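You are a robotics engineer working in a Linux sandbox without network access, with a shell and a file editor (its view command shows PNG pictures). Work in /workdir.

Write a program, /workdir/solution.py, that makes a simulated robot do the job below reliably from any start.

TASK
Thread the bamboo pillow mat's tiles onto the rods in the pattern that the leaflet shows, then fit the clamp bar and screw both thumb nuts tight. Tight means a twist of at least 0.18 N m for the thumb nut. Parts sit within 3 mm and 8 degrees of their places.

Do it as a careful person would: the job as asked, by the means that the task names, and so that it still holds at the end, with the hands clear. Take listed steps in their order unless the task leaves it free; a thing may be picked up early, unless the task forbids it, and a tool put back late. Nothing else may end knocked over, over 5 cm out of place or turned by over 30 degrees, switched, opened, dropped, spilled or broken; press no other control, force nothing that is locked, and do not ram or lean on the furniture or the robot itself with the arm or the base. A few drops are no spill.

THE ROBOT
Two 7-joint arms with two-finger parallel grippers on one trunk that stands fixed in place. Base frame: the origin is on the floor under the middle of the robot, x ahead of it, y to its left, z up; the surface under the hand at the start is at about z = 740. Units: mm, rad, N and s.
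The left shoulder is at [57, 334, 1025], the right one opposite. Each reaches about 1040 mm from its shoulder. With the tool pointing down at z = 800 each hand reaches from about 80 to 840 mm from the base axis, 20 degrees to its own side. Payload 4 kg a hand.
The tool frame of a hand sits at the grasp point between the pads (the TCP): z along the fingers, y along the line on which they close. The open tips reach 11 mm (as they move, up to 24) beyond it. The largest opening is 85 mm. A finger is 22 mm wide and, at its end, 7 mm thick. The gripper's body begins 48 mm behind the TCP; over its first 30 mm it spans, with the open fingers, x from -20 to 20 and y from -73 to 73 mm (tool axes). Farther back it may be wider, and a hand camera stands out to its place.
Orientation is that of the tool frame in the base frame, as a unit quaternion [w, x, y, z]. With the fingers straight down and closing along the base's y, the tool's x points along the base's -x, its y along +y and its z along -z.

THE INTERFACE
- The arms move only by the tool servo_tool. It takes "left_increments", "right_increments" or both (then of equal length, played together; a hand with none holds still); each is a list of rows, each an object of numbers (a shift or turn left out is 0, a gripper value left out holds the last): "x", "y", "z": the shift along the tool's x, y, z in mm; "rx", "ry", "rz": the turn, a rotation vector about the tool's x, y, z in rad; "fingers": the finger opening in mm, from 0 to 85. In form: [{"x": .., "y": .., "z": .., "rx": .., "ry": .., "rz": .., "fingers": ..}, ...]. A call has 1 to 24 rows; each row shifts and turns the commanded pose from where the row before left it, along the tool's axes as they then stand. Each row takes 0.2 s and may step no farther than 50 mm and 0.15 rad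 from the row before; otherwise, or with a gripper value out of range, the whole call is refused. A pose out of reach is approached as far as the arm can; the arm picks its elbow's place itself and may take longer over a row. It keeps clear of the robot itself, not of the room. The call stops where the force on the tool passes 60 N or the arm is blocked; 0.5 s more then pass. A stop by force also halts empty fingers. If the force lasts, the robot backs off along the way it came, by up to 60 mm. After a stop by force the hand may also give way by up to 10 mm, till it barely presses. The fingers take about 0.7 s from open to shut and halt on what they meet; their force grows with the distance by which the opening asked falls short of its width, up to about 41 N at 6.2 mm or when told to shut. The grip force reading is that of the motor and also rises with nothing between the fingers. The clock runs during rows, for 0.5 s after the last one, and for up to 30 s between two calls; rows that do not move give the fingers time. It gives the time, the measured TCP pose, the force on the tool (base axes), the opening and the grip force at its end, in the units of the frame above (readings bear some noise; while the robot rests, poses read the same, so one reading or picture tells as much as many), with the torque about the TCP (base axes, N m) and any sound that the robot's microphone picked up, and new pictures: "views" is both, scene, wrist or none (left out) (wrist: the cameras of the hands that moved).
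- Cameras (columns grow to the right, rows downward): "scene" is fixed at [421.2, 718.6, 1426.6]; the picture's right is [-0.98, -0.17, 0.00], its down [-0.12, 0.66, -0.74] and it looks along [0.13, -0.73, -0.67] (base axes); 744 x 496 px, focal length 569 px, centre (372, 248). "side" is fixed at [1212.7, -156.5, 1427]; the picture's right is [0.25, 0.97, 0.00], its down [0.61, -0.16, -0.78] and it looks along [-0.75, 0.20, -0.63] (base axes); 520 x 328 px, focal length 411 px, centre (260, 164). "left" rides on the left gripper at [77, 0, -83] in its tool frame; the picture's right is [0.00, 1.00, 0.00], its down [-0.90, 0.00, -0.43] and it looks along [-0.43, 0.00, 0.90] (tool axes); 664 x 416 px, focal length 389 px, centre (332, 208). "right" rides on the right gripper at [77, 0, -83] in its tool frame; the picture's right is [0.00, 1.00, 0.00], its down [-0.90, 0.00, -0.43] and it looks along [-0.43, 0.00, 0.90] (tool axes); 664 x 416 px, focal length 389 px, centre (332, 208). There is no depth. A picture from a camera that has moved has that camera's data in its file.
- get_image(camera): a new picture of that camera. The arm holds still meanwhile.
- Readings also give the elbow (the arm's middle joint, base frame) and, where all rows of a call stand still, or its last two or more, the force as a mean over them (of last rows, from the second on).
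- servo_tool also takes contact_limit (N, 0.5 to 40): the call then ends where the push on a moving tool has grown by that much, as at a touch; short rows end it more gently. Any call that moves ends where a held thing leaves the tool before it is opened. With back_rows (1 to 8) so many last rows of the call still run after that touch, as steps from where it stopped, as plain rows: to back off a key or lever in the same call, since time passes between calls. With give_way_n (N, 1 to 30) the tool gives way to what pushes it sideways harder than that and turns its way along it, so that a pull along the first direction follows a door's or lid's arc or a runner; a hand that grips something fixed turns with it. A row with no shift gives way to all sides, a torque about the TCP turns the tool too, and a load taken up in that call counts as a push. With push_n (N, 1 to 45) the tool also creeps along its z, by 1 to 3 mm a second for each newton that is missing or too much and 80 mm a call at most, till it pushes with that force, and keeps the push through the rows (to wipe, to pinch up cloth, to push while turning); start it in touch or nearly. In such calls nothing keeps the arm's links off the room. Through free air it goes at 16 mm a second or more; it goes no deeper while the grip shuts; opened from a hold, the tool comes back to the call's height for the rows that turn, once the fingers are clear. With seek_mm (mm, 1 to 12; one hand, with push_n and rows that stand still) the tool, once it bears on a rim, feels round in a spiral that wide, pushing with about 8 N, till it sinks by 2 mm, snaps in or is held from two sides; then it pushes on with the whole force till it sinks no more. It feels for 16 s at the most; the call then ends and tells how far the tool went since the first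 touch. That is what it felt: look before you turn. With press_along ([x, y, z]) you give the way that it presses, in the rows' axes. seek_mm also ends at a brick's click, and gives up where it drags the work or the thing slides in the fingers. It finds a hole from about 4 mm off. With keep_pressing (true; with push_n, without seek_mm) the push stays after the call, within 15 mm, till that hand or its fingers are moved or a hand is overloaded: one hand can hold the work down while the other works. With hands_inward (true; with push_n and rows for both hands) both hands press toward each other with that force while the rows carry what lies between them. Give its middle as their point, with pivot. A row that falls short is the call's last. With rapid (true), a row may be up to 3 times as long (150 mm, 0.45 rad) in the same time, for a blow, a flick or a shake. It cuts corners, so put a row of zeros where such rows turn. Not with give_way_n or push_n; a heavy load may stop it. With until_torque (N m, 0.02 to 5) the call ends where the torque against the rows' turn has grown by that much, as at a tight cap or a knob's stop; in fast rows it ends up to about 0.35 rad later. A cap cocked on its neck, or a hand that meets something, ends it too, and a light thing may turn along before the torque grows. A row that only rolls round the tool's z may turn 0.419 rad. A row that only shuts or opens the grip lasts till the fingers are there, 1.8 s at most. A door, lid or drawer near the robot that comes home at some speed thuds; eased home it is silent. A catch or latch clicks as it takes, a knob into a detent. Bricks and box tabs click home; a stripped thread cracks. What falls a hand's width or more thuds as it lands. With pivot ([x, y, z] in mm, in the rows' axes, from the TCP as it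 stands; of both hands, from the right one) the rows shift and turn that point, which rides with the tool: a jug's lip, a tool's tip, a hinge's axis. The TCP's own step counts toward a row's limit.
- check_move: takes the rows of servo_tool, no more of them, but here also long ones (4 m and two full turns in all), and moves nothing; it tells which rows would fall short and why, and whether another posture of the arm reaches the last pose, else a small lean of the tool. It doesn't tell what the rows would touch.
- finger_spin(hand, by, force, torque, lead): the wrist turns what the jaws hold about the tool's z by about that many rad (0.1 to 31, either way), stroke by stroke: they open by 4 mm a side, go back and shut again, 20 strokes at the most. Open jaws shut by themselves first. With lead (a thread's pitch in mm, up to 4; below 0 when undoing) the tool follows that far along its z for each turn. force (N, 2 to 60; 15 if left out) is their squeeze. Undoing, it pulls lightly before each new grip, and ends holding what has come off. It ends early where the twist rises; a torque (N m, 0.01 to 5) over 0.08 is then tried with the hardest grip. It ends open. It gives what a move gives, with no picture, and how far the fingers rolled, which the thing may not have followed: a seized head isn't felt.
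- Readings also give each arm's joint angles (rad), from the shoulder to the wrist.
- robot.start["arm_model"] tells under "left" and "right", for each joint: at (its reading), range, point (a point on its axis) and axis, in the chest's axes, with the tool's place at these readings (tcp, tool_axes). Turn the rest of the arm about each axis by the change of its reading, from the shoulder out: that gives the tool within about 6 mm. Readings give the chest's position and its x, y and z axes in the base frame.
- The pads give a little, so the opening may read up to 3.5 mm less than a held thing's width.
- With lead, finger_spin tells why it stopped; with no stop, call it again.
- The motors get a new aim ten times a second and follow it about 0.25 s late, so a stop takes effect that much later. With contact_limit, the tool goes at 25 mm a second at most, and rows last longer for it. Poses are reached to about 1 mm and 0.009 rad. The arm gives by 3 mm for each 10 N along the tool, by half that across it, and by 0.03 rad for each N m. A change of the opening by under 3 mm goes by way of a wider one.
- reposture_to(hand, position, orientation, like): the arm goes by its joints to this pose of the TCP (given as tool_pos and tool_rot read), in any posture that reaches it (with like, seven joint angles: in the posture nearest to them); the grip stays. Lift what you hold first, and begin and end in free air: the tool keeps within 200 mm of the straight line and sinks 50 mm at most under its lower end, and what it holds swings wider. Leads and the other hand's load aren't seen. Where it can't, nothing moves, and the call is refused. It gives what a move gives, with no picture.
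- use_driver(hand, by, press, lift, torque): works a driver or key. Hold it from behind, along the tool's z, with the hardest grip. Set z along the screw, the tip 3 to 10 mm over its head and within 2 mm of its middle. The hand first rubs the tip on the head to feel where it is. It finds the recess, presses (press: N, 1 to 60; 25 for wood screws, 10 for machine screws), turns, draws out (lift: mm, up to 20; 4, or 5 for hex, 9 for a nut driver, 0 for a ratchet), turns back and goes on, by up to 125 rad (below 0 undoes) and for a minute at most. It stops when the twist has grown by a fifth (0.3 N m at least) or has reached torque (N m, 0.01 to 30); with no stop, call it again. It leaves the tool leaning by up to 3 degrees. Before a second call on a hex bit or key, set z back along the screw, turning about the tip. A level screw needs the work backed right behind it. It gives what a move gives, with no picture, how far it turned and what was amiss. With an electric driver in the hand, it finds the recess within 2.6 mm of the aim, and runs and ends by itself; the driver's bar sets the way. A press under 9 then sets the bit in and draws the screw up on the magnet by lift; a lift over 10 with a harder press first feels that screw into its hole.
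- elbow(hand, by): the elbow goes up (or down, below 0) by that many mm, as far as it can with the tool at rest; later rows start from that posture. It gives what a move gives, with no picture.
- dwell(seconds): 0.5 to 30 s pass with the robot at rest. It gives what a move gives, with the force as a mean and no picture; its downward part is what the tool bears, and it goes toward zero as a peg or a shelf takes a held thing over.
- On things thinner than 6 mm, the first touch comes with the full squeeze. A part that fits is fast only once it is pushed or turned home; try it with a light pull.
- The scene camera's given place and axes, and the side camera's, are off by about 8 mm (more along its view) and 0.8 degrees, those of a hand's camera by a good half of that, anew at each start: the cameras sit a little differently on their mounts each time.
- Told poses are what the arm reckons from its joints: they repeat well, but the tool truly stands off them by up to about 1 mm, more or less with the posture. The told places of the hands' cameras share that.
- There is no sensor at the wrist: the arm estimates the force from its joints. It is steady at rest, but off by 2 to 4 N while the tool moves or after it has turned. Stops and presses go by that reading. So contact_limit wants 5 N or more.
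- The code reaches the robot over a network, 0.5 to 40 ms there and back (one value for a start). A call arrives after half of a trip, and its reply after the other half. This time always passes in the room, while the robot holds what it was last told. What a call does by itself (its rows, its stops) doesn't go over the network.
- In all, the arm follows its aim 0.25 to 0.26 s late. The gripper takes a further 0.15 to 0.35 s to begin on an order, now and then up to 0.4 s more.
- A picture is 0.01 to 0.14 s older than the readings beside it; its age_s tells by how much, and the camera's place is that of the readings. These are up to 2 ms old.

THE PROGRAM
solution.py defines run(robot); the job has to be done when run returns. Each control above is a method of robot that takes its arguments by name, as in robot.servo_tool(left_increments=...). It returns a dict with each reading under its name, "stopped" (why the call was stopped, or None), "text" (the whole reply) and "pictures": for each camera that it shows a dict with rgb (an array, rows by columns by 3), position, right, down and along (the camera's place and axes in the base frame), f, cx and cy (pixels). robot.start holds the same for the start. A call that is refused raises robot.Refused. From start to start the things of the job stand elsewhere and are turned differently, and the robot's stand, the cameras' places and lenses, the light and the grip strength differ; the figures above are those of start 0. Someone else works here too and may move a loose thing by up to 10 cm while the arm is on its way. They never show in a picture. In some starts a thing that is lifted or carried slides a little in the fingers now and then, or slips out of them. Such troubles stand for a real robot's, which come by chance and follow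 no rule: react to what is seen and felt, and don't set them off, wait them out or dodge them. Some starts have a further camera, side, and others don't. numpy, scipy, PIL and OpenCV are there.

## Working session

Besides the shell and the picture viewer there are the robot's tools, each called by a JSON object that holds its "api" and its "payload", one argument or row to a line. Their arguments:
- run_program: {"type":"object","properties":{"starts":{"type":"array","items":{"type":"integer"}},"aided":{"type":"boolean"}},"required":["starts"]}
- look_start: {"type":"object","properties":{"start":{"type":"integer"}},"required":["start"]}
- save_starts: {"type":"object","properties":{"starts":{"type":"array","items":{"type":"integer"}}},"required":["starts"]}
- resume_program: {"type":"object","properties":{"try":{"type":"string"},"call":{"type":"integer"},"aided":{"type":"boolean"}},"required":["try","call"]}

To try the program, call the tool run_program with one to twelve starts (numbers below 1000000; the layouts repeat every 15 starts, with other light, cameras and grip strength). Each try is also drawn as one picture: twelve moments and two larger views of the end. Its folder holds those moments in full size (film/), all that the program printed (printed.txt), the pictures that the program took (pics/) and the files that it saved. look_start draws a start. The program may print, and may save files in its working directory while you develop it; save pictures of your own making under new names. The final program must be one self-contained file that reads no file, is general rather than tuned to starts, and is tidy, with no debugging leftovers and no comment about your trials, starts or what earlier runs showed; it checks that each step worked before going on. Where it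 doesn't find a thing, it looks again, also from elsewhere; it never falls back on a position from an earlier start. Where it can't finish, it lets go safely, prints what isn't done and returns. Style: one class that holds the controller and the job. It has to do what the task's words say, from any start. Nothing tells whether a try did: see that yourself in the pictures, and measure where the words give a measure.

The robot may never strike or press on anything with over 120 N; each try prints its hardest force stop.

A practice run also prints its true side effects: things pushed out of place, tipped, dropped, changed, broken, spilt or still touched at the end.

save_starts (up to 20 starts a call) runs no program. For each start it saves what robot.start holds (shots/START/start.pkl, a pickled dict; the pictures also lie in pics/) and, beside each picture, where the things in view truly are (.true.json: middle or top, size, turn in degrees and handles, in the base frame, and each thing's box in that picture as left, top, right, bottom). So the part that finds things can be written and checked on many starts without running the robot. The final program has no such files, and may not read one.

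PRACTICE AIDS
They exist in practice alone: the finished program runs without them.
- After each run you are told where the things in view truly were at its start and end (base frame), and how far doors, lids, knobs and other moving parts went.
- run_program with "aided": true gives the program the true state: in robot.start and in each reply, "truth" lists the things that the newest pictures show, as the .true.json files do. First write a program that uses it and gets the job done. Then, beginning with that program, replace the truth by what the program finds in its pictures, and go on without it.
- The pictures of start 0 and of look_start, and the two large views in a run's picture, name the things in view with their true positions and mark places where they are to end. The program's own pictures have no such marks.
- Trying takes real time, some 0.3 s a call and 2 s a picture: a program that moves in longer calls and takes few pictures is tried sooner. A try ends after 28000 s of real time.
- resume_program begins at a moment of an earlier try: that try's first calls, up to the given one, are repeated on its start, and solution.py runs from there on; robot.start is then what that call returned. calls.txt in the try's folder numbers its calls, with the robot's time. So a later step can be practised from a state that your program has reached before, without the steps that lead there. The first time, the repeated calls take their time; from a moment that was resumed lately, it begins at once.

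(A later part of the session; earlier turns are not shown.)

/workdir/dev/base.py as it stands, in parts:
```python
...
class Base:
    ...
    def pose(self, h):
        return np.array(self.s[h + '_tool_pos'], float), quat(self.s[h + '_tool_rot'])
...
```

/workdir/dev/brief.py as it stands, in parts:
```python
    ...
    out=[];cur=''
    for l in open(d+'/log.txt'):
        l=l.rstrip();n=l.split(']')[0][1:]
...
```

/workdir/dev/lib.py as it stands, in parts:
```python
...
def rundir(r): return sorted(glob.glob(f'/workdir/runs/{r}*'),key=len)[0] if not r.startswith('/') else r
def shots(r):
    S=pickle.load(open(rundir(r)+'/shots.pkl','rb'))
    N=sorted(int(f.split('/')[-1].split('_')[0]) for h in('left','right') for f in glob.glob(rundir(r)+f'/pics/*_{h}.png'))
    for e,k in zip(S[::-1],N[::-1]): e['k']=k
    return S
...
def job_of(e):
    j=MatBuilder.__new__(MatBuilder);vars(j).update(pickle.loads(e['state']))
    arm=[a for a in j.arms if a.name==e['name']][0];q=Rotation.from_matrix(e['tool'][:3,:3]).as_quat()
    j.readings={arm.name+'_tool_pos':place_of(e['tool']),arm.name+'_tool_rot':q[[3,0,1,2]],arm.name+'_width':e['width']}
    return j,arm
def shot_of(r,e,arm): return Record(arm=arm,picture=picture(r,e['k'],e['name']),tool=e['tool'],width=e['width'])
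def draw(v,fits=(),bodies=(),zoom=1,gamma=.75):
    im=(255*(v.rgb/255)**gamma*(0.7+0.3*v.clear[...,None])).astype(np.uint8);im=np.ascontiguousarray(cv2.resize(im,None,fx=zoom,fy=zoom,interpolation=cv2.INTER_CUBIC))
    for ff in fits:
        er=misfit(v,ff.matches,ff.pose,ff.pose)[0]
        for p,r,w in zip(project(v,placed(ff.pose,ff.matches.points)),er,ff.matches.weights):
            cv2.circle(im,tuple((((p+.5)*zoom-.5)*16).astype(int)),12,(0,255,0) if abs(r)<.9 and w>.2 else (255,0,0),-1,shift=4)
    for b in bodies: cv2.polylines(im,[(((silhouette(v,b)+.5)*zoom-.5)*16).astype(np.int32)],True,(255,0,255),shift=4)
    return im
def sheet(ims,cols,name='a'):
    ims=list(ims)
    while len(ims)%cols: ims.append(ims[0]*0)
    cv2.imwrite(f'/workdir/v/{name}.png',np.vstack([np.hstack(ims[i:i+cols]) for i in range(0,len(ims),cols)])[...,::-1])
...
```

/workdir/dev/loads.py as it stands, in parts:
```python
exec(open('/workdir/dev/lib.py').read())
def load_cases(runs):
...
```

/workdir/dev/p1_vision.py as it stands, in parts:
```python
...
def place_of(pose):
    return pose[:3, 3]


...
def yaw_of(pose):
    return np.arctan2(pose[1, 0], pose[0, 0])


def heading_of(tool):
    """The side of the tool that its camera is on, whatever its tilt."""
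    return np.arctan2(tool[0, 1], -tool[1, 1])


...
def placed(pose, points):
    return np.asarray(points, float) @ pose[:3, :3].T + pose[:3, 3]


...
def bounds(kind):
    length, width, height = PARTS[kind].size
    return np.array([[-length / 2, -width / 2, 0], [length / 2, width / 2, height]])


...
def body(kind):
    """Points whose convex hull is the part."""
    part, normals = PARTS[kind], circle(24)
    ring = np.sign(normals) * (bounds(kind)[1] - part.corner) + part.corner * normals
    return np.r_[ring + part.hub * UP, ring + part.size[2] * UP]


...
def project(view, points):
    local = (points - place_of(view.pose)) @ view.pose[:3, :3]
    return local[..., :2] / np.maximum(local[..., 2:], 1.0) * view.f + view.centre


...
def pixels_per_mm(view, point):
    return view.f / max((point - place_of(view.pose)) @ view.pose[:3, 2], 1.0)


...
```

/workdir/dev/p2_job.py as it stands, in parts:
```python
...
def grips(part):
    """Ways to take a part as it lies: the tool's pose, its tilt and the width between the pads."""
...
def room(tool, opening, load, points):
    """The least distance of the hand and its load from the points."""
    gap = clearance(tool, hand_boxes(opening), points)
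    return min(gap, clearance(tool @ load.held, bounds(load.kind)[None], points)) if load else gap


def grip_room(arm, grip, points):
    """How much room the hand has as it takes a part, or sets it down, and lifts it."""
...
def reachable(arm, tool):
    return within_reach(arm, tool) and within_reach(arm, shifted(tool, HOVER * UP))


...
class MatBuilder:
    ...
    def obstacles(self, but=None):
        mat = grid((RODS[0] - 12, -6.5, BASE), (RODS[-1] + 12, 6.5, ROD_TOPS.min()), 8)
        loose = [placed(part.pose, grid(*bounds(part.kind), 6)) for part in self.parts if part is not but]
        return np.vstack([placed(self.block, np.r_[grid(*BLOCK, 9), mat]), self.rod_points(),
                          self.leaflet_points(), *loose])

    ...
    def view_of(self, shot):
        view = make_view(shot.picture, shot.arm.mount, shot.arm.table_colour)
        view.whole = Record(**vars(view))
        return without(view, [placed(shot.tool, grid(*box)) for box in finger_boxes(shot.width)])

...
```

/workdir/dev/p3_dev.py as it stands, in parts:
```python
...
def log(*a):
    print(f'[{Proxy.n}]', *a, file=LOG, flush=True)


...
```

{"api": "run_program", "payload": {
  "starts": [6,11,107,114,102,103]
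}}

```text
start 6: the program ran to its end; ended at 2043 s after 1122 calls; force stops 0; side effects: none; picture: runs/014_start6/film.png
truly, at the start (base frame, mm): threading block middle [726.0, 104.0, 820.0], turned 163.0 degrees; bamboo tile middle [584.0, -177.0, 755.0], turned -137.0 degrees; bamboo tile middle [596.0, 3.0, 755.0], turned 10.0 degrees; bamboo tile middle [832.0, 297.0, 755.0], turned 34.0 degrees; half tile middle [608.0, -93.0, 755.0], turned -67.0 degrees; bamboo tile middle [680.0, 229.0, 755.0], turned 142.0 degrees; bamboo tile middle [761.0, 251.0, 755.0], turned -171.0 degrees; bamboo tile middle [702.0, -140.0, 755.0], turned -7.0 degrees; half tile middle [563.0, 388.0, 755.0], turned 25.0 degrees; bamboo tile middle [460.0, 309.0, 755.0], turned 99.0 degrees; bamboo tile middle [795.0, -74.0, 755.0], turned 90.0 degrees; bamboo tile middle [706.0, -2.0, 755.0], turned 175.0 degrees; half tile middle [498.0, -103.0, 755.0], turned -8.0 degrees; bamboo tile middle [531.0, -46.0, 755.0], turned -3.0 degrees; bamboo tile middle [722.0, -82.0, 755.0], turned -71.0 degrees; bamboo tile middle [497.0, 222.0, 755.0], turned -158.0 degrees
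truly, at the end (base frame, mm): threading block middle [726.0, 102.0, 820.0], turned 162.0 degrees; bamboo tile middle [714.0, 106.0, 861.0], turned -18.0 degrees; bamboo tile middle [714.0, 105.0, 801.0], turned -18.0 degrees; bamboo tile middle [788.0, 82.0, 831.0], turned -19.0 degrees; half tile middle [800.0, 78.0, 861.0], turned -19.0 degrees; bamboo tile middle [763.0, 89.0, 801.0], turned 161.0 degrees; bamboo tile middle [738.0, 98.0, 771.0], turned 159.0 degrees; bamboo tile middle [763.0, 89.0, 861.0], turned -19.0 degrees; half tile middle [800.0, 77.0, 801.0], turned -18.0 degrees; bamboo tile middle [689.0, 114.0, 771.0], turned 162.0 degrees; bamboo tile middle [665.0, 123.0, 861.0], turned 161.0 degrees; bamboo tile middle [787.0, 82.0, 771.0], turned 161.0 degrees; half tile middle [651.0, 126.0, 831.0], turned -19.0 degrees; bamboo tile middle [664.0, 122.0, 801.0], turned -18.0 degrees; bamboo tile middle [690.0, 114.0, 831.0], turned -19.0 degrees; bamboo tile middle [739.0, 97.0, 831.0], turned 161.0 degrees
Stopped: the thumb nut by the red mark does not get tight.
Not done: the thumb nut by the red mark, the other thumb nut.

start 11: the program ran to its end; ended at 1240 s after 567 calls; force stops 0; side effects: none; picture: runs/014_start11/film.png
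truly, at the start (base frame, mm): threading block middle [403.0, 28.0, 820.0], turned -159.0 degrees; bamboo tile middle [674.0, 81.0, 755.0], turned 5.0 degrees; bamboo tile middle [445.0, -245.0, 755.0], turned 42.0 degrees; bamboo tile middle [604.0, 263.0, 755.0], turned 49.0 degrees; half tile middle [578.0, -7.0, 755.0], turned -128.0 degrees; bamboo tile middle [408.0, 203.0, 755.0], turned 122.0 degrees; bamboo tile middle [448.0, 382.0, 755.0], turned -88.0 degrees; bamboo tile middle [619.0, -219.0, 755.0], turned -139.0 degrees; half tile middle [385.0, 361.0, 755.0], turned 145.0 degrees; bamboo tile middle [727.0, 409.0, 755.0], turned -79.0 degrees; bamboo tile middle [779.0, -125.0, 755.0], turned 115.0 degrees; bamboo tile middle [801.0, -201.0, 755.0], turned 103.0 degrees; half tile middle [569.0, -56.0, 755.0], turned -179.0 degrees; bamboo tile middle [412.0, 146.0, 755.0], turned 156.0 degrees; bamboo tile middle [597.0, 44.0, 755.0], turned -145.0 degrees; bamboo tile middle [704.0, -68.0, 755.0], turned -172.0 degrees
truly, at the end (base frame, mm): threading block middle [402.0, 28.0, 820.0], turned -159.0 degrees; bamboo tile middle [463.0, 50.0, 771.0], turned 21.0 degrees; bamboo tile middle [390.0, 24.0, 801.0], turned 22.0 degrees; bamboo tile middle [365.0, 14.0, 831.0], turned 20.0 degrees; half tile middle [476.0, 56.0, 801.0], turned 20.0 degrees; bamboo tile middle [414.0, 32.0, 771.0], turned -158.0 degrees; bamboo tile middle [439.0, 42.0, 801.0], turned 20.0 degrees; bamboo tile middle [341.0, 5.0, 801.0], turned -160.0 degrees; half tile middle [475.0, 55.0, 861.0], turned 20.0 degrees; bamboo tile middle [440.0, 42.0, 861.0], turned 21.0 degrees; bamboo tile middle [341.0, 6.0, 861.0], turned 20.0 degrees; bamboo tile middle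 [391.0, 24.0, 861.0], turned 20.0 degrees; half tile middle [329.0, 1.0, 831.0], turned -160.0 degrees; bamboo tile middle [366.0, 15.0, 771.0], turned -160.0 degrees; bamboo tile middle [463.0, 50.0, 831.0], turned -160.0 degrees; bamboo tile middle [415.0, 32.0, 831.0], turned -160.0 degrees
The mat is built and both nuts are tight.

start 107: the program ran to its end; ended at 1356 s after 583 calls; force stops 0; side effects: none; picture: runs/014_start107/film.png
truly, at the start (base frame, mm): threading block middle [513.0, -65.0, 820.0], turned -5.0 degrees; bamboo tile middle [640.0, -375.0, 755.0], turned -46.0 degrees; bamboo tile middle [694.0, -275.0, 755.0], turned 132.0 degrees; bamboo tile middle [802.0, 223.0, 755.0], turned 166.0 degrees; half tile middle [639.0, -225.0, 755.0], turned 67.0 degrees; bamboo tile middle [751.0, 0.0, 755.0], turned -68.0 degrees; bamboo tile middle [644.0, 204.0, 755.0], turned -78.0 degrees; bamboo tile middle [679.0, -179.0, 755.0], turned 92.0 degrees; half tile middle [561.0, 196.0, 755.0], turned 26.0 degrees; bamboo tile middle [776.0, 104.0, 755.0], turned 173.0 degrees; bamboo tile middle [468.0, -414.0, 755.0], turned 54.0 degrees; bamboo tile middle [638.0, -310.0, 755.0], turned -83.0 degrees; half tile middle [615.0, -179.0, 755.0], turned 136.0 degrees; bamboo tile middle [449.0, 69.0, 755.0], turned 88.0 degrees; bamboo tile middle [456.0, -276.0, 755.0], turned 14.0 degrees; bamboo tile middle [880.0, 221.0, 755.0], turned 12.0 degrees
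truly, at the end (base frame, mm): threading block middle [513.0, -65.0, 820.0], turned -5.0 degrees; bamboo tile middle [552.0, -69.0, 771.0], turned -5.0 degrees; bamboo tile middle [474.0, -61.0, 801.0], turned 175.0 degrees; bamboo tile middle [474.0, -62.0, 861.0], turned 175.0 degrees; half tile middle [590.0, -71.0, 771.0], turned -5.0 degrees; bamboo tile middle [501.0, -64.0, 831.0], turned -5.0 degrees; bamboo tile middle [527.0, -65.0, 801.0], turned -5.0 degrees; bamboo tile middle [449.0, -59.0, 831.0], turned -5.0 degrees; half tile middle [592.0, -72.0, 831.0], turned -5.0 degrees; bamboo tile middle [527.0, -67.0, 861.0], turned 175.0 degrees; bamboo tile middle [500.0, -63.0, 771.0], turned -4.0 degrees; bamboo tile middle [553.0, -69.0, 831.0], turned 175.0 degrees; half tile middle [436.0, -59.0, 801.0], turned 174.0 degrees; bamboo tile middle [578.0, -71.0, 801.0], turned 175.0 degrees; bamboo tile middle [448.0, -60.0, 771.0], turned -5.0 degrees; bamboo tile middle [578.0, -70.0, 861.0], turned -5.0 degrees
Stopped: the thumb nut by the red mark does not get tight.
Not done: the thumb nut by the red mark, the other thumb nut.

start 114: the program ran to its end; ended at 1102 s after 471 calls; force stops 0; side effects: none; picture: runs/014_start114/film.png
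truly, at the start (base frame, mm): threading block middle [643.0, 7.0, 820.0], turned -93.0 degrees; bamboo tile middle [505.0, 37.0, 755.0], turned 163.0 degrees; bamboo tile middle [824.0, -174.0, 755.0], turned -109.0 degrees; bamboo tile middle [528.0, 195.0, 755.0], turned -164.0 degrees; half tile middle [569.0, -117.0, 755.0], turned 85.0 degrees; bamboo tile middle [930.0, 287.0, 755.0], turned 117.0 degrees; bamboo tile middle [633.0, 242.0, 755.0], turned 150.0 degrees; bamboo tile middle [674.0, -182.0, 755.0], turned 177.0 degrees; half tile middle [430.0, 13.0, 755.0], turned 18.0 degrees; bamboo tile middle [643.0, 333.0, 755.0], turned -31.0 degrees; bamboo tile middle [423.0, -149.0, 755.0], turned 55.0 degrees; bamboo tile middle [832.0, -70.0, 755.0], turned 142.0 degrees; half tile middle [689.0, -355.0, 755.0], turned 27.0 degrees; bamboo tile middle [796.0, 60.0, 755.0], turned -141.0 degrees; bamboo tile middle [502.0, -41.0, 755.0], turned 166.0 degrees; bamboo tile middle [791.0, 187.0, 755.0], turned -106.0 degrees
truly, at the end (base frame, mm): threading block middle [643.0, 7.0, 820.0], turned -93.0 degrees; bamboo tile middle [647.0, 72.0, 831.0], turned 87.0 degrees; bamboo tile middle [643.0, -7.0, 801.0], turned -93.0 degrees; bamboo tile middle [641.0, -33.0, 831.0], turned 87.0 degrees; half tile middle [640.0, -71.0, 831.0], turned 87.0 degrees; bamboo tile middle [930.0, 287.0, 755.0], turned 117.0 degrees; bamboo tile middle [644.0, 19.0, 771.0], turned 87.0 degrees; bamboo tile middle [642.0, -33.0, 771.0], turned -91.0 degrees; half tile middle [648.0, 84.0, 801.0], turned -93.0 degrees; bamboo tile middle [646.0, 71.0, 771.0], turned -92.0 degrees; bamboo tile middle [646.0, 46.0, 801.0], turned 87.0 degrees; bamboo tile middle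 [642.0, -6.0, 861.0], turned 87.0 degrees; half tile middle [640.0, -71.0, 771.0], turned 86.0 degrees; bamboo tile middle [645.0, 46.0, 861.0], turned -93.0 degrees; bamboo tile middle [640.0, -58.0, 801.0], turned -93.0 degrees; bamboo tile middle [644.0, 20.0, 831.0], turned 87.0 degrees
Stopped: no part for tile 4 of row 4 can be found and taken.
Not done: tile 4 of row 4, the clamp bar, the thumb nut by the red mark, the other thumb nut.

start 102: the program ran to its end; ended at 1239 s after 596 calls; force stops 0; side effects: none; picture: runs/014_start102/film.png
truly, at the start (base frame, mm): threading block middle [681.0, 36.0, 820.0], turned -91.0 degrees; bamboo tile middle [876.0, -144.0, 755.0], turned -160.0 degrees; bamboo tile middle [503.0, -261.0, 755.0], turned 134.0 degrees; bamboo tile middle [661.0, 369.0, 755.0], turned 150.0 degrees; half tile middle [555.0, -150.0, 755.0], turned -165.0 degrees; bamboo tile middle [562.0, 67.0, 755.0], turned 73.0 degrees; bamboo tile middle [762.0, 327.0, 755.0], turned -65.0 degrees; bamboo tile middle [604.0, -200.0, 755.0], turned 47.0 degrees; half tile middle [761.0, 228.0, 755.0], turned -168.0 degrees; bamboo tile middle [498.0, 106.0, 755.0], turned -5.0 degrees; bamboo tile middle [581.0, -24.0, 755.0], turned -171.0 degrees; bamboo tile middle [876.0, 60.0, 755.0], turned -18.0 degrees; half tile middle [751.0, -103.0, 755.0], turned -11.0 degrees; bamboo tile middle [557.0, 226.0, 755.0], turned 164.0 degrees; bamboo tile middle [570.0, -89.0, 755.0], turned -110.0 degrees; bamboo tile middle [447.0, 295.0, 755.0], turned -18.0 degrees
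truly, at the end (base frame, mm): threading block middle [681.0, 36.0, 820.0], turned -91.0 degrees; bamboo tile middle [681.0, 24.0, 861.0], turned -91.0 degrees; bamboo tile middle [680.0, -29.0, 861.0], turned -91.0 degrees; bamboo tile middle [680.0, -3.0, 771.0], turned 89.0 degrees; half tile middle [679.0, -43.0, 771.0], turned -92.0 degrees; bamboo tile middle [681.0, 22.0, 801.0], turned 89.0 degrees; bamboo tile middle [681.0, 49.0, 771.0], turned -89.0 degrees; bamboo tile middle [680.0, -30.0, 801.0], turned 89.0 degrees; half tile middle [683.0, 113.0, 801.0], turned 88.0 degrees; bamboo tile middle [682.0, 101.0, 831.0], turned -91.0 degrees; bamboo tile middle [681.0, 49.0, 831.0], turned 89.0 degrees; bamboo tile middle [682.0, 75.0, 861.0], turned -91.0 degrees; half tile middle [680.0, -42.0, 831.0], turned -91.0 degrees; bamboo tile middle [683.0, 101.0, 771.0], turned 88.0 degrees; bamboo tile middle [680.0, -4.0, 831.0], turned -91.0 degrees; bamboo tile middle [682.0, 75.0, 801.0], turned -89.0 degrees
Stopped: no part for the clamp bar can be found and taken.
Not done: the clamp bar, the thumb nut by the red mark, the other thumb nut.

start 103: the program ran to its end; ended at 1667 s after 706 calls; force stops 0; side effects: none; picture: runs/014_start103/film.png
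truly, at the start (base frame, mm): threading block middle [535.0, -213.0, 820.0], turned -91.0 degrees; bamboo tile middle [426.0, -467.0, 755.0], turned -31.0 degrees; bamboo tile middle [664.0, -290.0, 755.0], turned 162.0 degrees; bamboo tile middle [430.0, -27.0, 755.0], turned -19.0 degrees; half tile middle [413.0, -137.0, 755.0], turned -40.0 degrees; bamboo tile middle [587.0, 148.0, 755.0], turned 57.0 degrees; bamboo tile middle [671.0, 48.0, 755.0], turned -52.0 degrees; bamboo tile middle [354.0, -118.0, 755.0], turned -170.0 degrees; half tile middle [381.0, 142.0, 755.0], turned -129.0 degrees; bamboo tile middle [759.0, 194.0, 755.0], turned 141.0 degrees; bamboo tile middle [390.0, -78.0, 755.0], turned 1.0 degrees; bamboo tile middle [676.0, -347.0, 755.0], turned -162.0 degrees; half tile middle [421.0, -271.0, 755.0], turned -169.0 degrees; bamboo tile middle [698.0, -142.0, 755.0], turned -101.0 degrees; bamboo tile middle [654.0, -213.0, 755.0], turned 120.0 degrees; bamboo tile middle [569.0, 21.0, 755.0], turned 159.0 degrees
truly, at the end (base frame, mm): threading block middle [535.0, -212.0, 820.0], turned -91.0 degrees; bamboo tile middle [535.0, -251.0, 771.0], turned 89.0 degrees; bamboo tile middle [536.0, -199.0, 771.0], turned -91.0 degrees; bamboo tile middle [534.0, -251.0, 831.0], turned 89.0 degrees; half tile middle [537.0, -134.0, 801.0], turned 89.0 degrees; bamboo tile middle [536.0, -199.0, 831.0], turned 89.0 degrees; bamboo tile middle [533.0, -277.0, 861.0], turned -91.0 degrees; bamboo tile middle [534.0, -277.0, 801.0], turned -91.0 degrees; bamboo tile middle [535.0, -225.0, 861.0], turned 89.0 degrees; bamboo tile middle [534.0, -226.0, 801.0], turned 89.0 degrees; bamboo tile middle [537.0, -148.0, 771.0], turned -91.0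 degrees; half tile middle [534.0, -291.0, 831.0], turned 89.0 degrees; bamboo tile middle [537.0, -148.0, 831.0], turned -91.0 degrees; bamboo tile middle [535.0, -174.0, 861.0], turned -91.0 degrees; bamboo tile middle [536.0, -173.0, 801.0], turned -91.0 degrees; half tile middle [534.0, -290.0, 771.0], turned -91.0 degrees
Stopped: no part for the other thumb nut can be found and taken.
Not done: the other thumb nut.
```

```bash
cd /workdir; python3 dev/brief.py 014 | cut -c1-2600
```

```text
## 014_start102  14 llrrrrrrllll [1.5 2.1 0.4][-13.1   0.1  -0.6] [ 1.8  3.2 -0.3][ 3.8  0.2 -8.1] search:True | [32]g R0.20 line_up:None | [46]l L line_up:None | [59]d L0.20 line_up:None | [71]l L0.35 LOAD(T 0.62 0.82 [0.0, 0.4, -3.9] 3.0) line_up:None | [85]g L STOP(the held thing left the ) go:False line_up:None seated:False search:True L0.20 line_up:None | [119]d L line_up:None | [132]d L0.20 line_up:None | [145]l R0.20 LOAD(T 0.72 0.80 [-0.8, -0.2, -1.7] -7.0) line_up:None | [158]g R0.20+relay LOAD(T 0.69 0.90 [0.2, -0.1, -4.0] 2.0) set_down:None search:True R0.20 LOAD(T 0.78 0.88 [-1.9, -0.5, -2.1] -11.0) o o line_up:None | [187]l L line_up:None | [200]d L0.35 line_up:None | [212]l R0.35 line_up:None | [225]g L-0.55+relay set_down:None search:True L line_up:None | [253]l L0.50 line_up:None | [266]l R0.50 line_up:None | [279]d R0.20 LOAD(T 0.49 0.78 [-1.6, -0.2, -5.6] 28.0) T944 seek[1.2,-0.5,-54.0] line_up:None | [295]b L0.65+relay LOAD(T 0.69 0.92 [1.8, -0.6, -1.7] 14.0) set_down:None search:True L0.20 STOP(the held thing left the ) go:False line_up:None seated:False search:True NOPLAN*77 search:None | END  by the red mark', 'the other thumb nut'] t 1239.4 real 1412
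## 014_start103  14 rrrrrrllll [  1.1   0.3 -10.6][-2.3 -8.5 -1. ] [1.6 2.7 1.8][ -3.7   2.2 -10.2] search:True | [33]g R line_up:None | [46]l R line_up:None | [58]d R T860 line_up:None | [71]l R line_up:None | [85]g R LOAD(T 0.67 0.83 [1.7, 0.2, -1.6] -0.0) line_up:None | [99]d R line_up:None | [111]d R-0.20 T900 line_up:None | [124]l R line_up:None | [137]g R line_up:None | [149]l R line_up:None | [161]d R0.20 line_up:None | [173]l R T884 line_up:None | [187]g R line_up:None | [200]l R LOAD(T 0.44 0.80 [0.2, -0.3, -3.9] 6.0) line_up:None | [213]l L0.35 line_up:None | [226]d L0.50 LOAD(T 0.56 0.76 [-0.1, -0.9, -2.8] 4.0) line_up:None | [239]b R line_up:None | [252]n R seek[-0.7,1.9,-6.7] h153.4 start_nut:True stroke:R 0 5.24 n54.4 n53.9 n53.1 n52.3 n51.9 n51.4 n50.7 n49.9 n49.9 tighten:0.25 n49.9 n49.8 n49.6 n49.5 tighten:0.08 n49.6 n50. n49.6 n49.5 tighten:0.38 fasten:True | [442]n L-0.55 STOP(the held thing left the ) go:False line_up:None start_nut:False o search:True NOPLAN*77 search:None | END  ['the other thumb nut'] t 1666.8 real 2714
## 014_start107  14 lrrrrrrllll [0.4 2.1 4.9][-1.5 -2.7 -5.3] [ 0.9  1.1 -7.7][ 6.1  3.6 -5. ] search:True | [32]g R T939 off line_up:None | [46]l R line_up:None | [58]d R line_up:None | [70]l R line_up:None | [83]g R line_up:None | [95]d R line_up:None | [108]d L STOP(the held thing left the ) go:False line_up:None seated:False search:True L line_up:None | [141]l L line_up:None | [153]g L line_up:None | [166]l R LOAD(T 0.50 0.81 [1.1, -0.3, -2.3] 22.0) line_up:None | [179]d L0.35 line_up:None | [192]l R line_up:None | [205]g L LOAD(T 0.42 0.73 [4.6, -0.4, -6.5] 27.0) T941*8 set_down:None search:True R line_up:None | [254]l L0.20 line_up:None | [267]l L0.20 T926 seek[-0.5,-0.1,-40.1] line_up:None | [280]d L0.50 b0.74 find_block:None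 b0.7 line_up:None | [296]b L0.80+relay set_down:None search:True R line_up:None | [321]n R LOAD(T 0.60 0.71 [-1.9, 0.2, -1.6] 19.0) seek[0.1,0.1,-0.8] off h152.2 start_nut:True stroke:R 0 5.24 o n55.1 n54.2 n53.7 n52.8 n52.2 n52.3 n51. n50.8 n50.6 n50.4 n50.4 n50.2 n50.2 n50.6 n50.2 n50.5 n50.3 n50. n50.1 n50.4 n50.5 n50.1 n50.2 n50.1 n50.3 n50.5 n50.4 n50.3 n50.3 n50.4 n50.1 n50.5 n50.2 n50.3 | END  by the red mark', 'the other thumb nut'] t 1356.2 real 2427
## 014_start11  14 lrrrrrllll [-1.4 -4.   0.3][-2.5 -1.  -2.8] [ 2.4  3.7 -2.6][10.   4.1  6. ] search:True | [32]g L LOAD(T 0.60 0.73 [2.5, -0.4, -5.4] 21.0) T941*3 T940*5 set_down:None search:True L T939 seek[-0.5,-0.4,-79.7] off line_up:None | [80]l L line_up:None | [93]d L line_up:None | [106]l L line_up:None | [119]g L line_up:None | [132]d L line_up:None | [144]d R LOAD(T 0.56 0.66 [0.8, 0.1, 1.7] -4.0) line_up:None | [157]l R T941 seek[-2.9,-0.6,-80.1] off line_up:None | [170]g R line_up:None | [182]l R line_up:None | [195]d R0.20 line_up:None | [207]l L line_up:None | [221]g L line_up:None | [233]l L line_up:None | [245]l R0.20+relay set_down:None search:True R line_up:None | [270]d R0.20+relay set_down:None search:True R line_up:None | [294]b L T928 seek[-0.7,-0.1,-23.9] line_up:None | [308]n L seek[-0.1,0.2,-0.1] h153.7 start_nut:True stroke:L 0 5.24 n54. n53.1 n52.5 n52.2 n51.4 n50.9 n49.9 n49.4 n49.4 tighten:0.39 fasten:True | [411]n R LOAD(T 0.60 0.76 [-1.8, -1.1, -1.9] 18.0) seek[-1.6,-0.3,-6.8] h151.9 start_nut:True stroke:R 0 5.24 n54. n53.5 n52.8 n52.4 n51.4 n50.7 n50.3 n49.7 n49.5 tighten:0.17 n49.5 n49.1 n49.5 n49.4 tighten:0.36 fasten:True o | END  [] t 1239.9 real 2280
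## 014_start114  14 llrrrrrrllll [ -3.6  -1.3 -11. ][-5.8 -2.9  2.3] [-1.9  2.7 -1.9][ 6.2 -0.2 -6.1] search:True | [32]g R line_up:None | [46]l L T939 seek[-0.6,0.7,-79.8] off line_up:None | [60]d L line_up:None | [72]l R line_up:None | [85]g L T940 seek[1.1,1.9,-80.2] off line_up:None | [99]d L line_up:None | [111]d R0.50 line_up:None | [124]l R line_up:None | [136]g R line_up:None | [149]l L line_up:None | [162]d L0.20+relay set_down:None search:True L line_up:None | [186]l L0.20 line_up:None | [198]g L T939 seek[1.4,1.9,-0.2] off line_up:None o | [213]l R0.50 o line_up:None | [226]l L0.50 o line_up:None | [239]d NOPLAN*77 search:None | END  by the red mark', 'the other thumb nut'] t 1101.7 real 1272
## 014_start6  14 llrrrrrllll [ 1.3  5.5 -6.8][  3.6 -17.6  10. ] [-2.9  5.6  7.6][5.  5.1 6.6] search:True | [43]g L line_up:None | [55]l L0.35 line_up:None | [67]d L0.20 line_up:None | [79]l L T928 off line_up:None | [93]g L0.35 LOAD(T 0.67 0.90 [1.5, -0.3, 1.9] -6.0) line_up:None | [106]d L0.35 line_up:None | [118]d L0.20 line_up:None | [130]l L T942 off line_up:None | [144]g L line_up:None | [156]l L0.35 line_up:None | [169]d L0.20 line_up:None | [182]l L0.35 line_up:None | [194]g L0.35 line_up:None | [207]l L0.35 o line_up:None | [220]l R-0.55 T925 seek[-0.5,0.1,-40.4] line_up:None | [235]d R0.35+relay set_down:None search:True L T941 seek[2.6,-0.6,-54.5] line_up:None | [264]b L0.20 line_up:None | [278]n L0.35 seek[0.1,0.1,-0.5] off h155.4 start_nut:True stroke:L 0.50 1.57 off n55.5 n55.9 n56. n55.7 n54.9 n55.2 n54.4 n54.3 n54.1 n53.9 n54.1 n53.7 o n53.4 n52.9 n53.4 n53.1 n53. n53.2 n51.9 n52. n51.6 n52.5 n51.9 n51. n51.6 n51.2 n51.5 n51.6 n50.7 n51.3 n51.2 n51.3 n51. n51.7 n51.5 n51.5 n51.6 n51.9 n51.8 n51.7 n52.1 n51. n51.5 n52. n50.9 n51.3 n51.6 n51.6 o o n51.3 n51.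 n51.3 n51.2 n51.4 n51.3 n51.4 n51.6 n51.3 n51.5 n52. n51.5 n51.3 n51.7 n51.7 n51.2 n51.3 n51.7 n51.3 n51.4*3 n51.7 n51.5 n51.9 n51.3 n51. n51.1 n51.1 n51.4 n51.6 n51.6 n51.3 n51.4 o n51.6 n51.5 n51.6 n51.3 n51.5 n51.5 n51.4*3 n52.3 n51.3 n50.5 n50.9 n51.5 n51.1 n51.6 n51.2 n51.7 n51.5 n51.5 n52. n51.1 n51.7 n51.3 n51.8 n52. n51.4 n51.5 n51.6 n51.6 n51.3 STOP(the held thing left the ) o n51.9 n51.5 n51.3 n51.2 n51.4 n51.5 n51.3 n51.1 | END  by the red mark', 'the other thumb nut'] t 2042.8 real 3976
```

```bash
cd /workdir; ls runs/014_start102/ runs/014_start102/film | tr '\n' ' '; cat > /tmp/t2.py <<'E'
exec(open('/workdir/dev/lib.py').read())
ims=[]
for R,n0,kind in (('014_start102',295,'bar'),('014_start103',442,'nut')):
    L=[l for l in open(rundir(R)+'/log.txt') if l[0]=='[' and int(l[1:l.index(']')])>=n0][:26]
    print(*[l[:210].rstrip() for l in L if 'plan -> None' not in l and '  . ' not in l],sep='\n')
    S=[e for e in shots(R) if e['n']>n0];j,_=job_of(S[-1]);print([(p.kind,place_of(p.pose),p.pose[:3,2],p.score) for p in j.parts])
    p=[p for p in j.parts if p.kind==kind][0];c=placed(p.pose,bounds(kind).mean(0));V=[]
    for e in S[-40:]:
        jj,a=job_of(e);v=jj.view_of(shot_of(R,e,a));u=project(v,c)
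        if 100<u[0]<560 and 60<u[1]<260: V.append((pixels_per_mm(v,c),v))
    for _,v in V[:2]: ims.append(draw(v,[],[placed(p.pose,body(kind))]))
sheet(ims,2)
E
python3 /tmp/t2.py
```

```text
runs/014_start102/: calls.txt film film.png log.txt pics printed.txt shots.pkl solution.py state119.pkl state132.pkl state145.pkl state158.pkl state187.pkl state200.pkl state212.pkl state225.pkl state253.pkl state266.pkl state279.pkl state295.pkl state32.pkl state46.pkl state59.pkl state71.pkl state85.pkl  runs/014_start102/film: 00_0s.png 01_35s.png 02_90s.png 03_143s.png 04_206s.png 05_296s.png 06_419s.png 07_585s.png 08_812s.png 09_949s.png 10_1110s.png 11_1239s.png [295] == install bar:the clamp bar t 669.8 real 793
[295]   plan -> {part={kind=bar pose=<794.3 33.9 740.8 y99.6> score=1.88 misses=0} tool=<792.7 43.4 768.8 y-80.4> tilt=0.65 width=16 arm=L spot={part={kind=bar pose=<482.2 18.8 740.0 y0.0> score=1.50 misses=0}
[304]   load True score 0.69 0.92 moved [ 1.8 -0.6 -1.7] [ 0. 14.  0.] y -0.6 w 16.0
[307]   set_down L {part={kind=bar pose=<482.2 18.8 740.0 y0.0> score=1.50 misses=0} tool=<491.9 18.9 768.0 y179.9> width=16} -> None
[307]   search f [489.8  19.7 768.7] -> True
[307]   plan -> {part={kind=bar pose=<482.2 18.8 740.0 y0.0> score=1.50 misses=0} tool=<481.4 18.8 768.1 y-0.0> tilt=0.20 width=16 arm=L spot=None cost=0.72}
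[315]    STOPPED row 10 (left hand): the held thing left the tool
[315]   go L <681.4 36.9 949.1 y-91.1> None -> False
[315]   line_up L bar:the clamp bar -> None
[327]   seated L bar:the clamp bar -> False
[394]   search f [ 653.8  108.1 1050.1] -> True
[('nut', array([770. , 180.2, 739.7]), array([-0.,  0.,  1.]), np.float64(1.9293424298567963)), ('nut', array([ 762.4, -161.5,  739.8]), array([ 0., -0.,  1.]), np.float64(1.8960136885254182)), ('bar', array([480.3, -11.5, 748.6]), array([0.1, 1. , 0. ]), np.float64(1.5823645844445298))]
[442]   tighten R 1.00 -> 0.38
[442]   fasten nut:the thumb nut by the red mark -> True cpu 4
[442] == install nut:the other thumb nut t 977.8 real 1968
[442]   plan -> {part={kind=nut pose=<857.7 154.2 741.3 y2.5> score=1.85 misses=0} tool=<854.2 160.4 769.5 y120.0> tilt=-0.55 width=26.20 arm=L spot=None cost=2.06}
[450]    STOPPED row 14 (left hand): the held thing left the tool
[450]    extra servo_tool {'heard': 'thud'}
[450]   go L <534.2 -280.9 949.2 y90.0> None -> False
[450]   line_up L nut:the other thumb nut -> None
[450]   start_nut -> False
[451]    off left True <597.1 42.5 963.6 y-65.8> [3.4 5.8 0.5] [4.2 1.9 6.4] [0.581, 1.045, -0.038, 0.454, 0.237, 1.874, 0.595]
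[453]   search f [706.3 -25.8 947.4] -> True
[('nut', array([785.4, 115.3, 739.6]), array([-0.,  0.,  1.]), np.float64(1.4974127394506762))]
```

View /workdir/v/a.png

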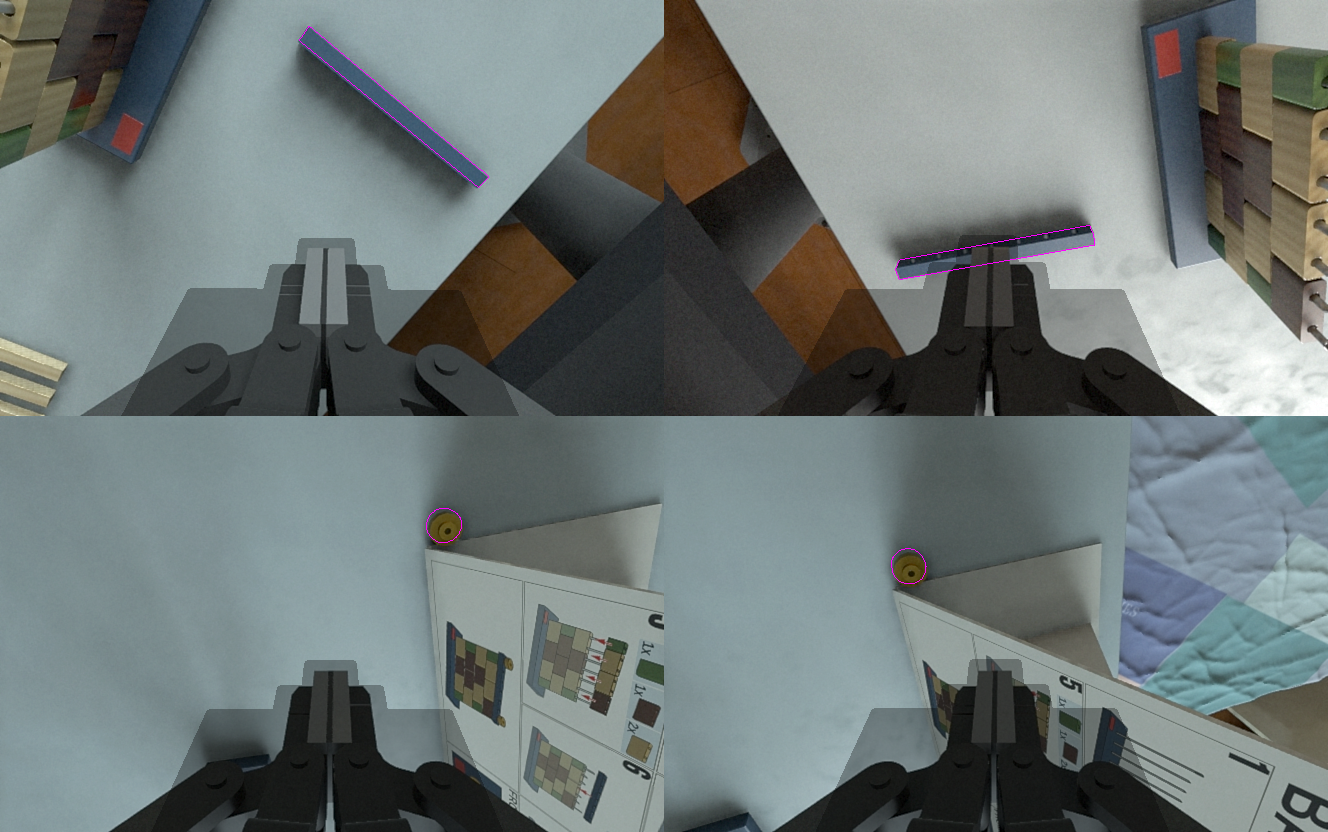

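```bash
cd /workdir; grep -h -B2 "held thing left" runs/014_start10[27]/log.txt | grep -v "^--" | cut -c1-150 | head -8; grep -h "relay\|spot={" runs/014_start102/log.txt | cut -c1-190 | head -2; grep -h "^\[280\]   plan" runs/014_start107/log.txt | cut -c1-150
for r in 103 11; do awk '/NUT/{n++} /tighten/{print "  => " $NF} /\] +\. 2 \[\]|\] +\. 1 \[\]/{if ($0 ~ / g (3[5-9]|4[0-9])/) {match($0,/Tz [-0-9.]+ w [0-9.]+/); printf "%s; ", substr($0,RSTART+3,RLENGTH-3)}}' runs/014_start$r/log.txt; done
cat > /tmp/t2.py <<'E'
exec(open('/workdir/dev/lib.py').read())
S=shots('014_start103');j,_=job_of(S[-1]);p=j.parts[0];print(place_of(j.leaflet),yaw_of(j.leaflet),placed(inv(j.leaflet),place_of(p.pose)))
pts=j.obstacles(p)
for arm in j.arms:
    print(arm.name,[(g.tilt,round(np.degrees(heading_of(g.tool))),round(grip_room(arm,g,pts),1),round(room(g.tool,36,None,pts),1)) for g in grips(p) if reachable(arm,g.tool) and room(g.tool,36,None,pts)>0])
E
python3 /tmp/t2.py | sed 's/np.float64//g'
```

```text
[85] == install green:tile 1 of row 2 t 185.1 real 238
[85]   plan -> {part={kind=green pose=<669.7 297.8 739.2 y161.8> score=1.84 misses=0} tool=<669.6 297.8 779.2 y-18.2> tilt=0 width=12.90 arm=L spot=No
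[92]    STOPPED row 18 (left hand): the held thing left the tool
[307]   search f [489.8  19.7 768.7] -> True 
[307]   plan -> {part={kind=bar pose=<482.2 18.8 740.0 y0.0> score=1.50 misses=0} tool=<481.4 18.8 768.1 y-0.0> tilt=0.20 width=16 arm=L spot=None cos
[315]    STOPPED row 10 (left hand): the held thing left the tool
[108] == install dark:tile 3 of row 2 t 235.5 real 299
[108]   plan -> {part={kind=dark pose=<642.9 205.1 739.0 y-77.6> score=1.87 misses=0} tool=<642.9 205.1 779.1 y-77.6> tilt=0 width=12.90 arm=L spot=No
[158]   plan -> {part={kind=green pose=<752.0 -103.8 739.4 y167.5> score=1.67 misses=0} tool=<750.9 -108.4 778.5 y77.5> tilt=0.20 width=23.50 arm=R spot={part={kind=green pose=<482.2 18.8 74
[225]   plan -> {part={kind=green pose=<672.2 206.5 751.5 y-96.6> score=1.77 misses=0} tool=<659.5 230.9 769.7 y117.4> tilt=-0.55 width=12.90 arm=L spot={part={kind=green pose=<482.2 18.8 74
[280]   plan -> {part={kind=dark pose=<879.6 221.7 739.3 y-168.4> score=1.62 misses=0} tool=<868.4 219.4 776.4 y11.6> tilt=0.50 width=12.90 arm=L spot
  => 0.25
  => 0.08
  => 0.38
  => 0.39
  => 0.17
  => 0.36
[ 766.5 -111.1  740. ] -0.008181230868723417 [ 17.1 226.5  -0.4]
left [(-0.35, 120, (1.9), (1.8)), (-0.55, 120, (1.9), (1.8)), (0.35, -60, (1.9), (1.8)), (0.5, -60, (1.9), (1.8)), (0.65, -60, (1.9), (1.8)), (0.8, -60, (2.4), (2.5)), (0.95, -60, (2.4), (4.1))]
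right [(0.95, 0, (0.1), (0.1))]
```

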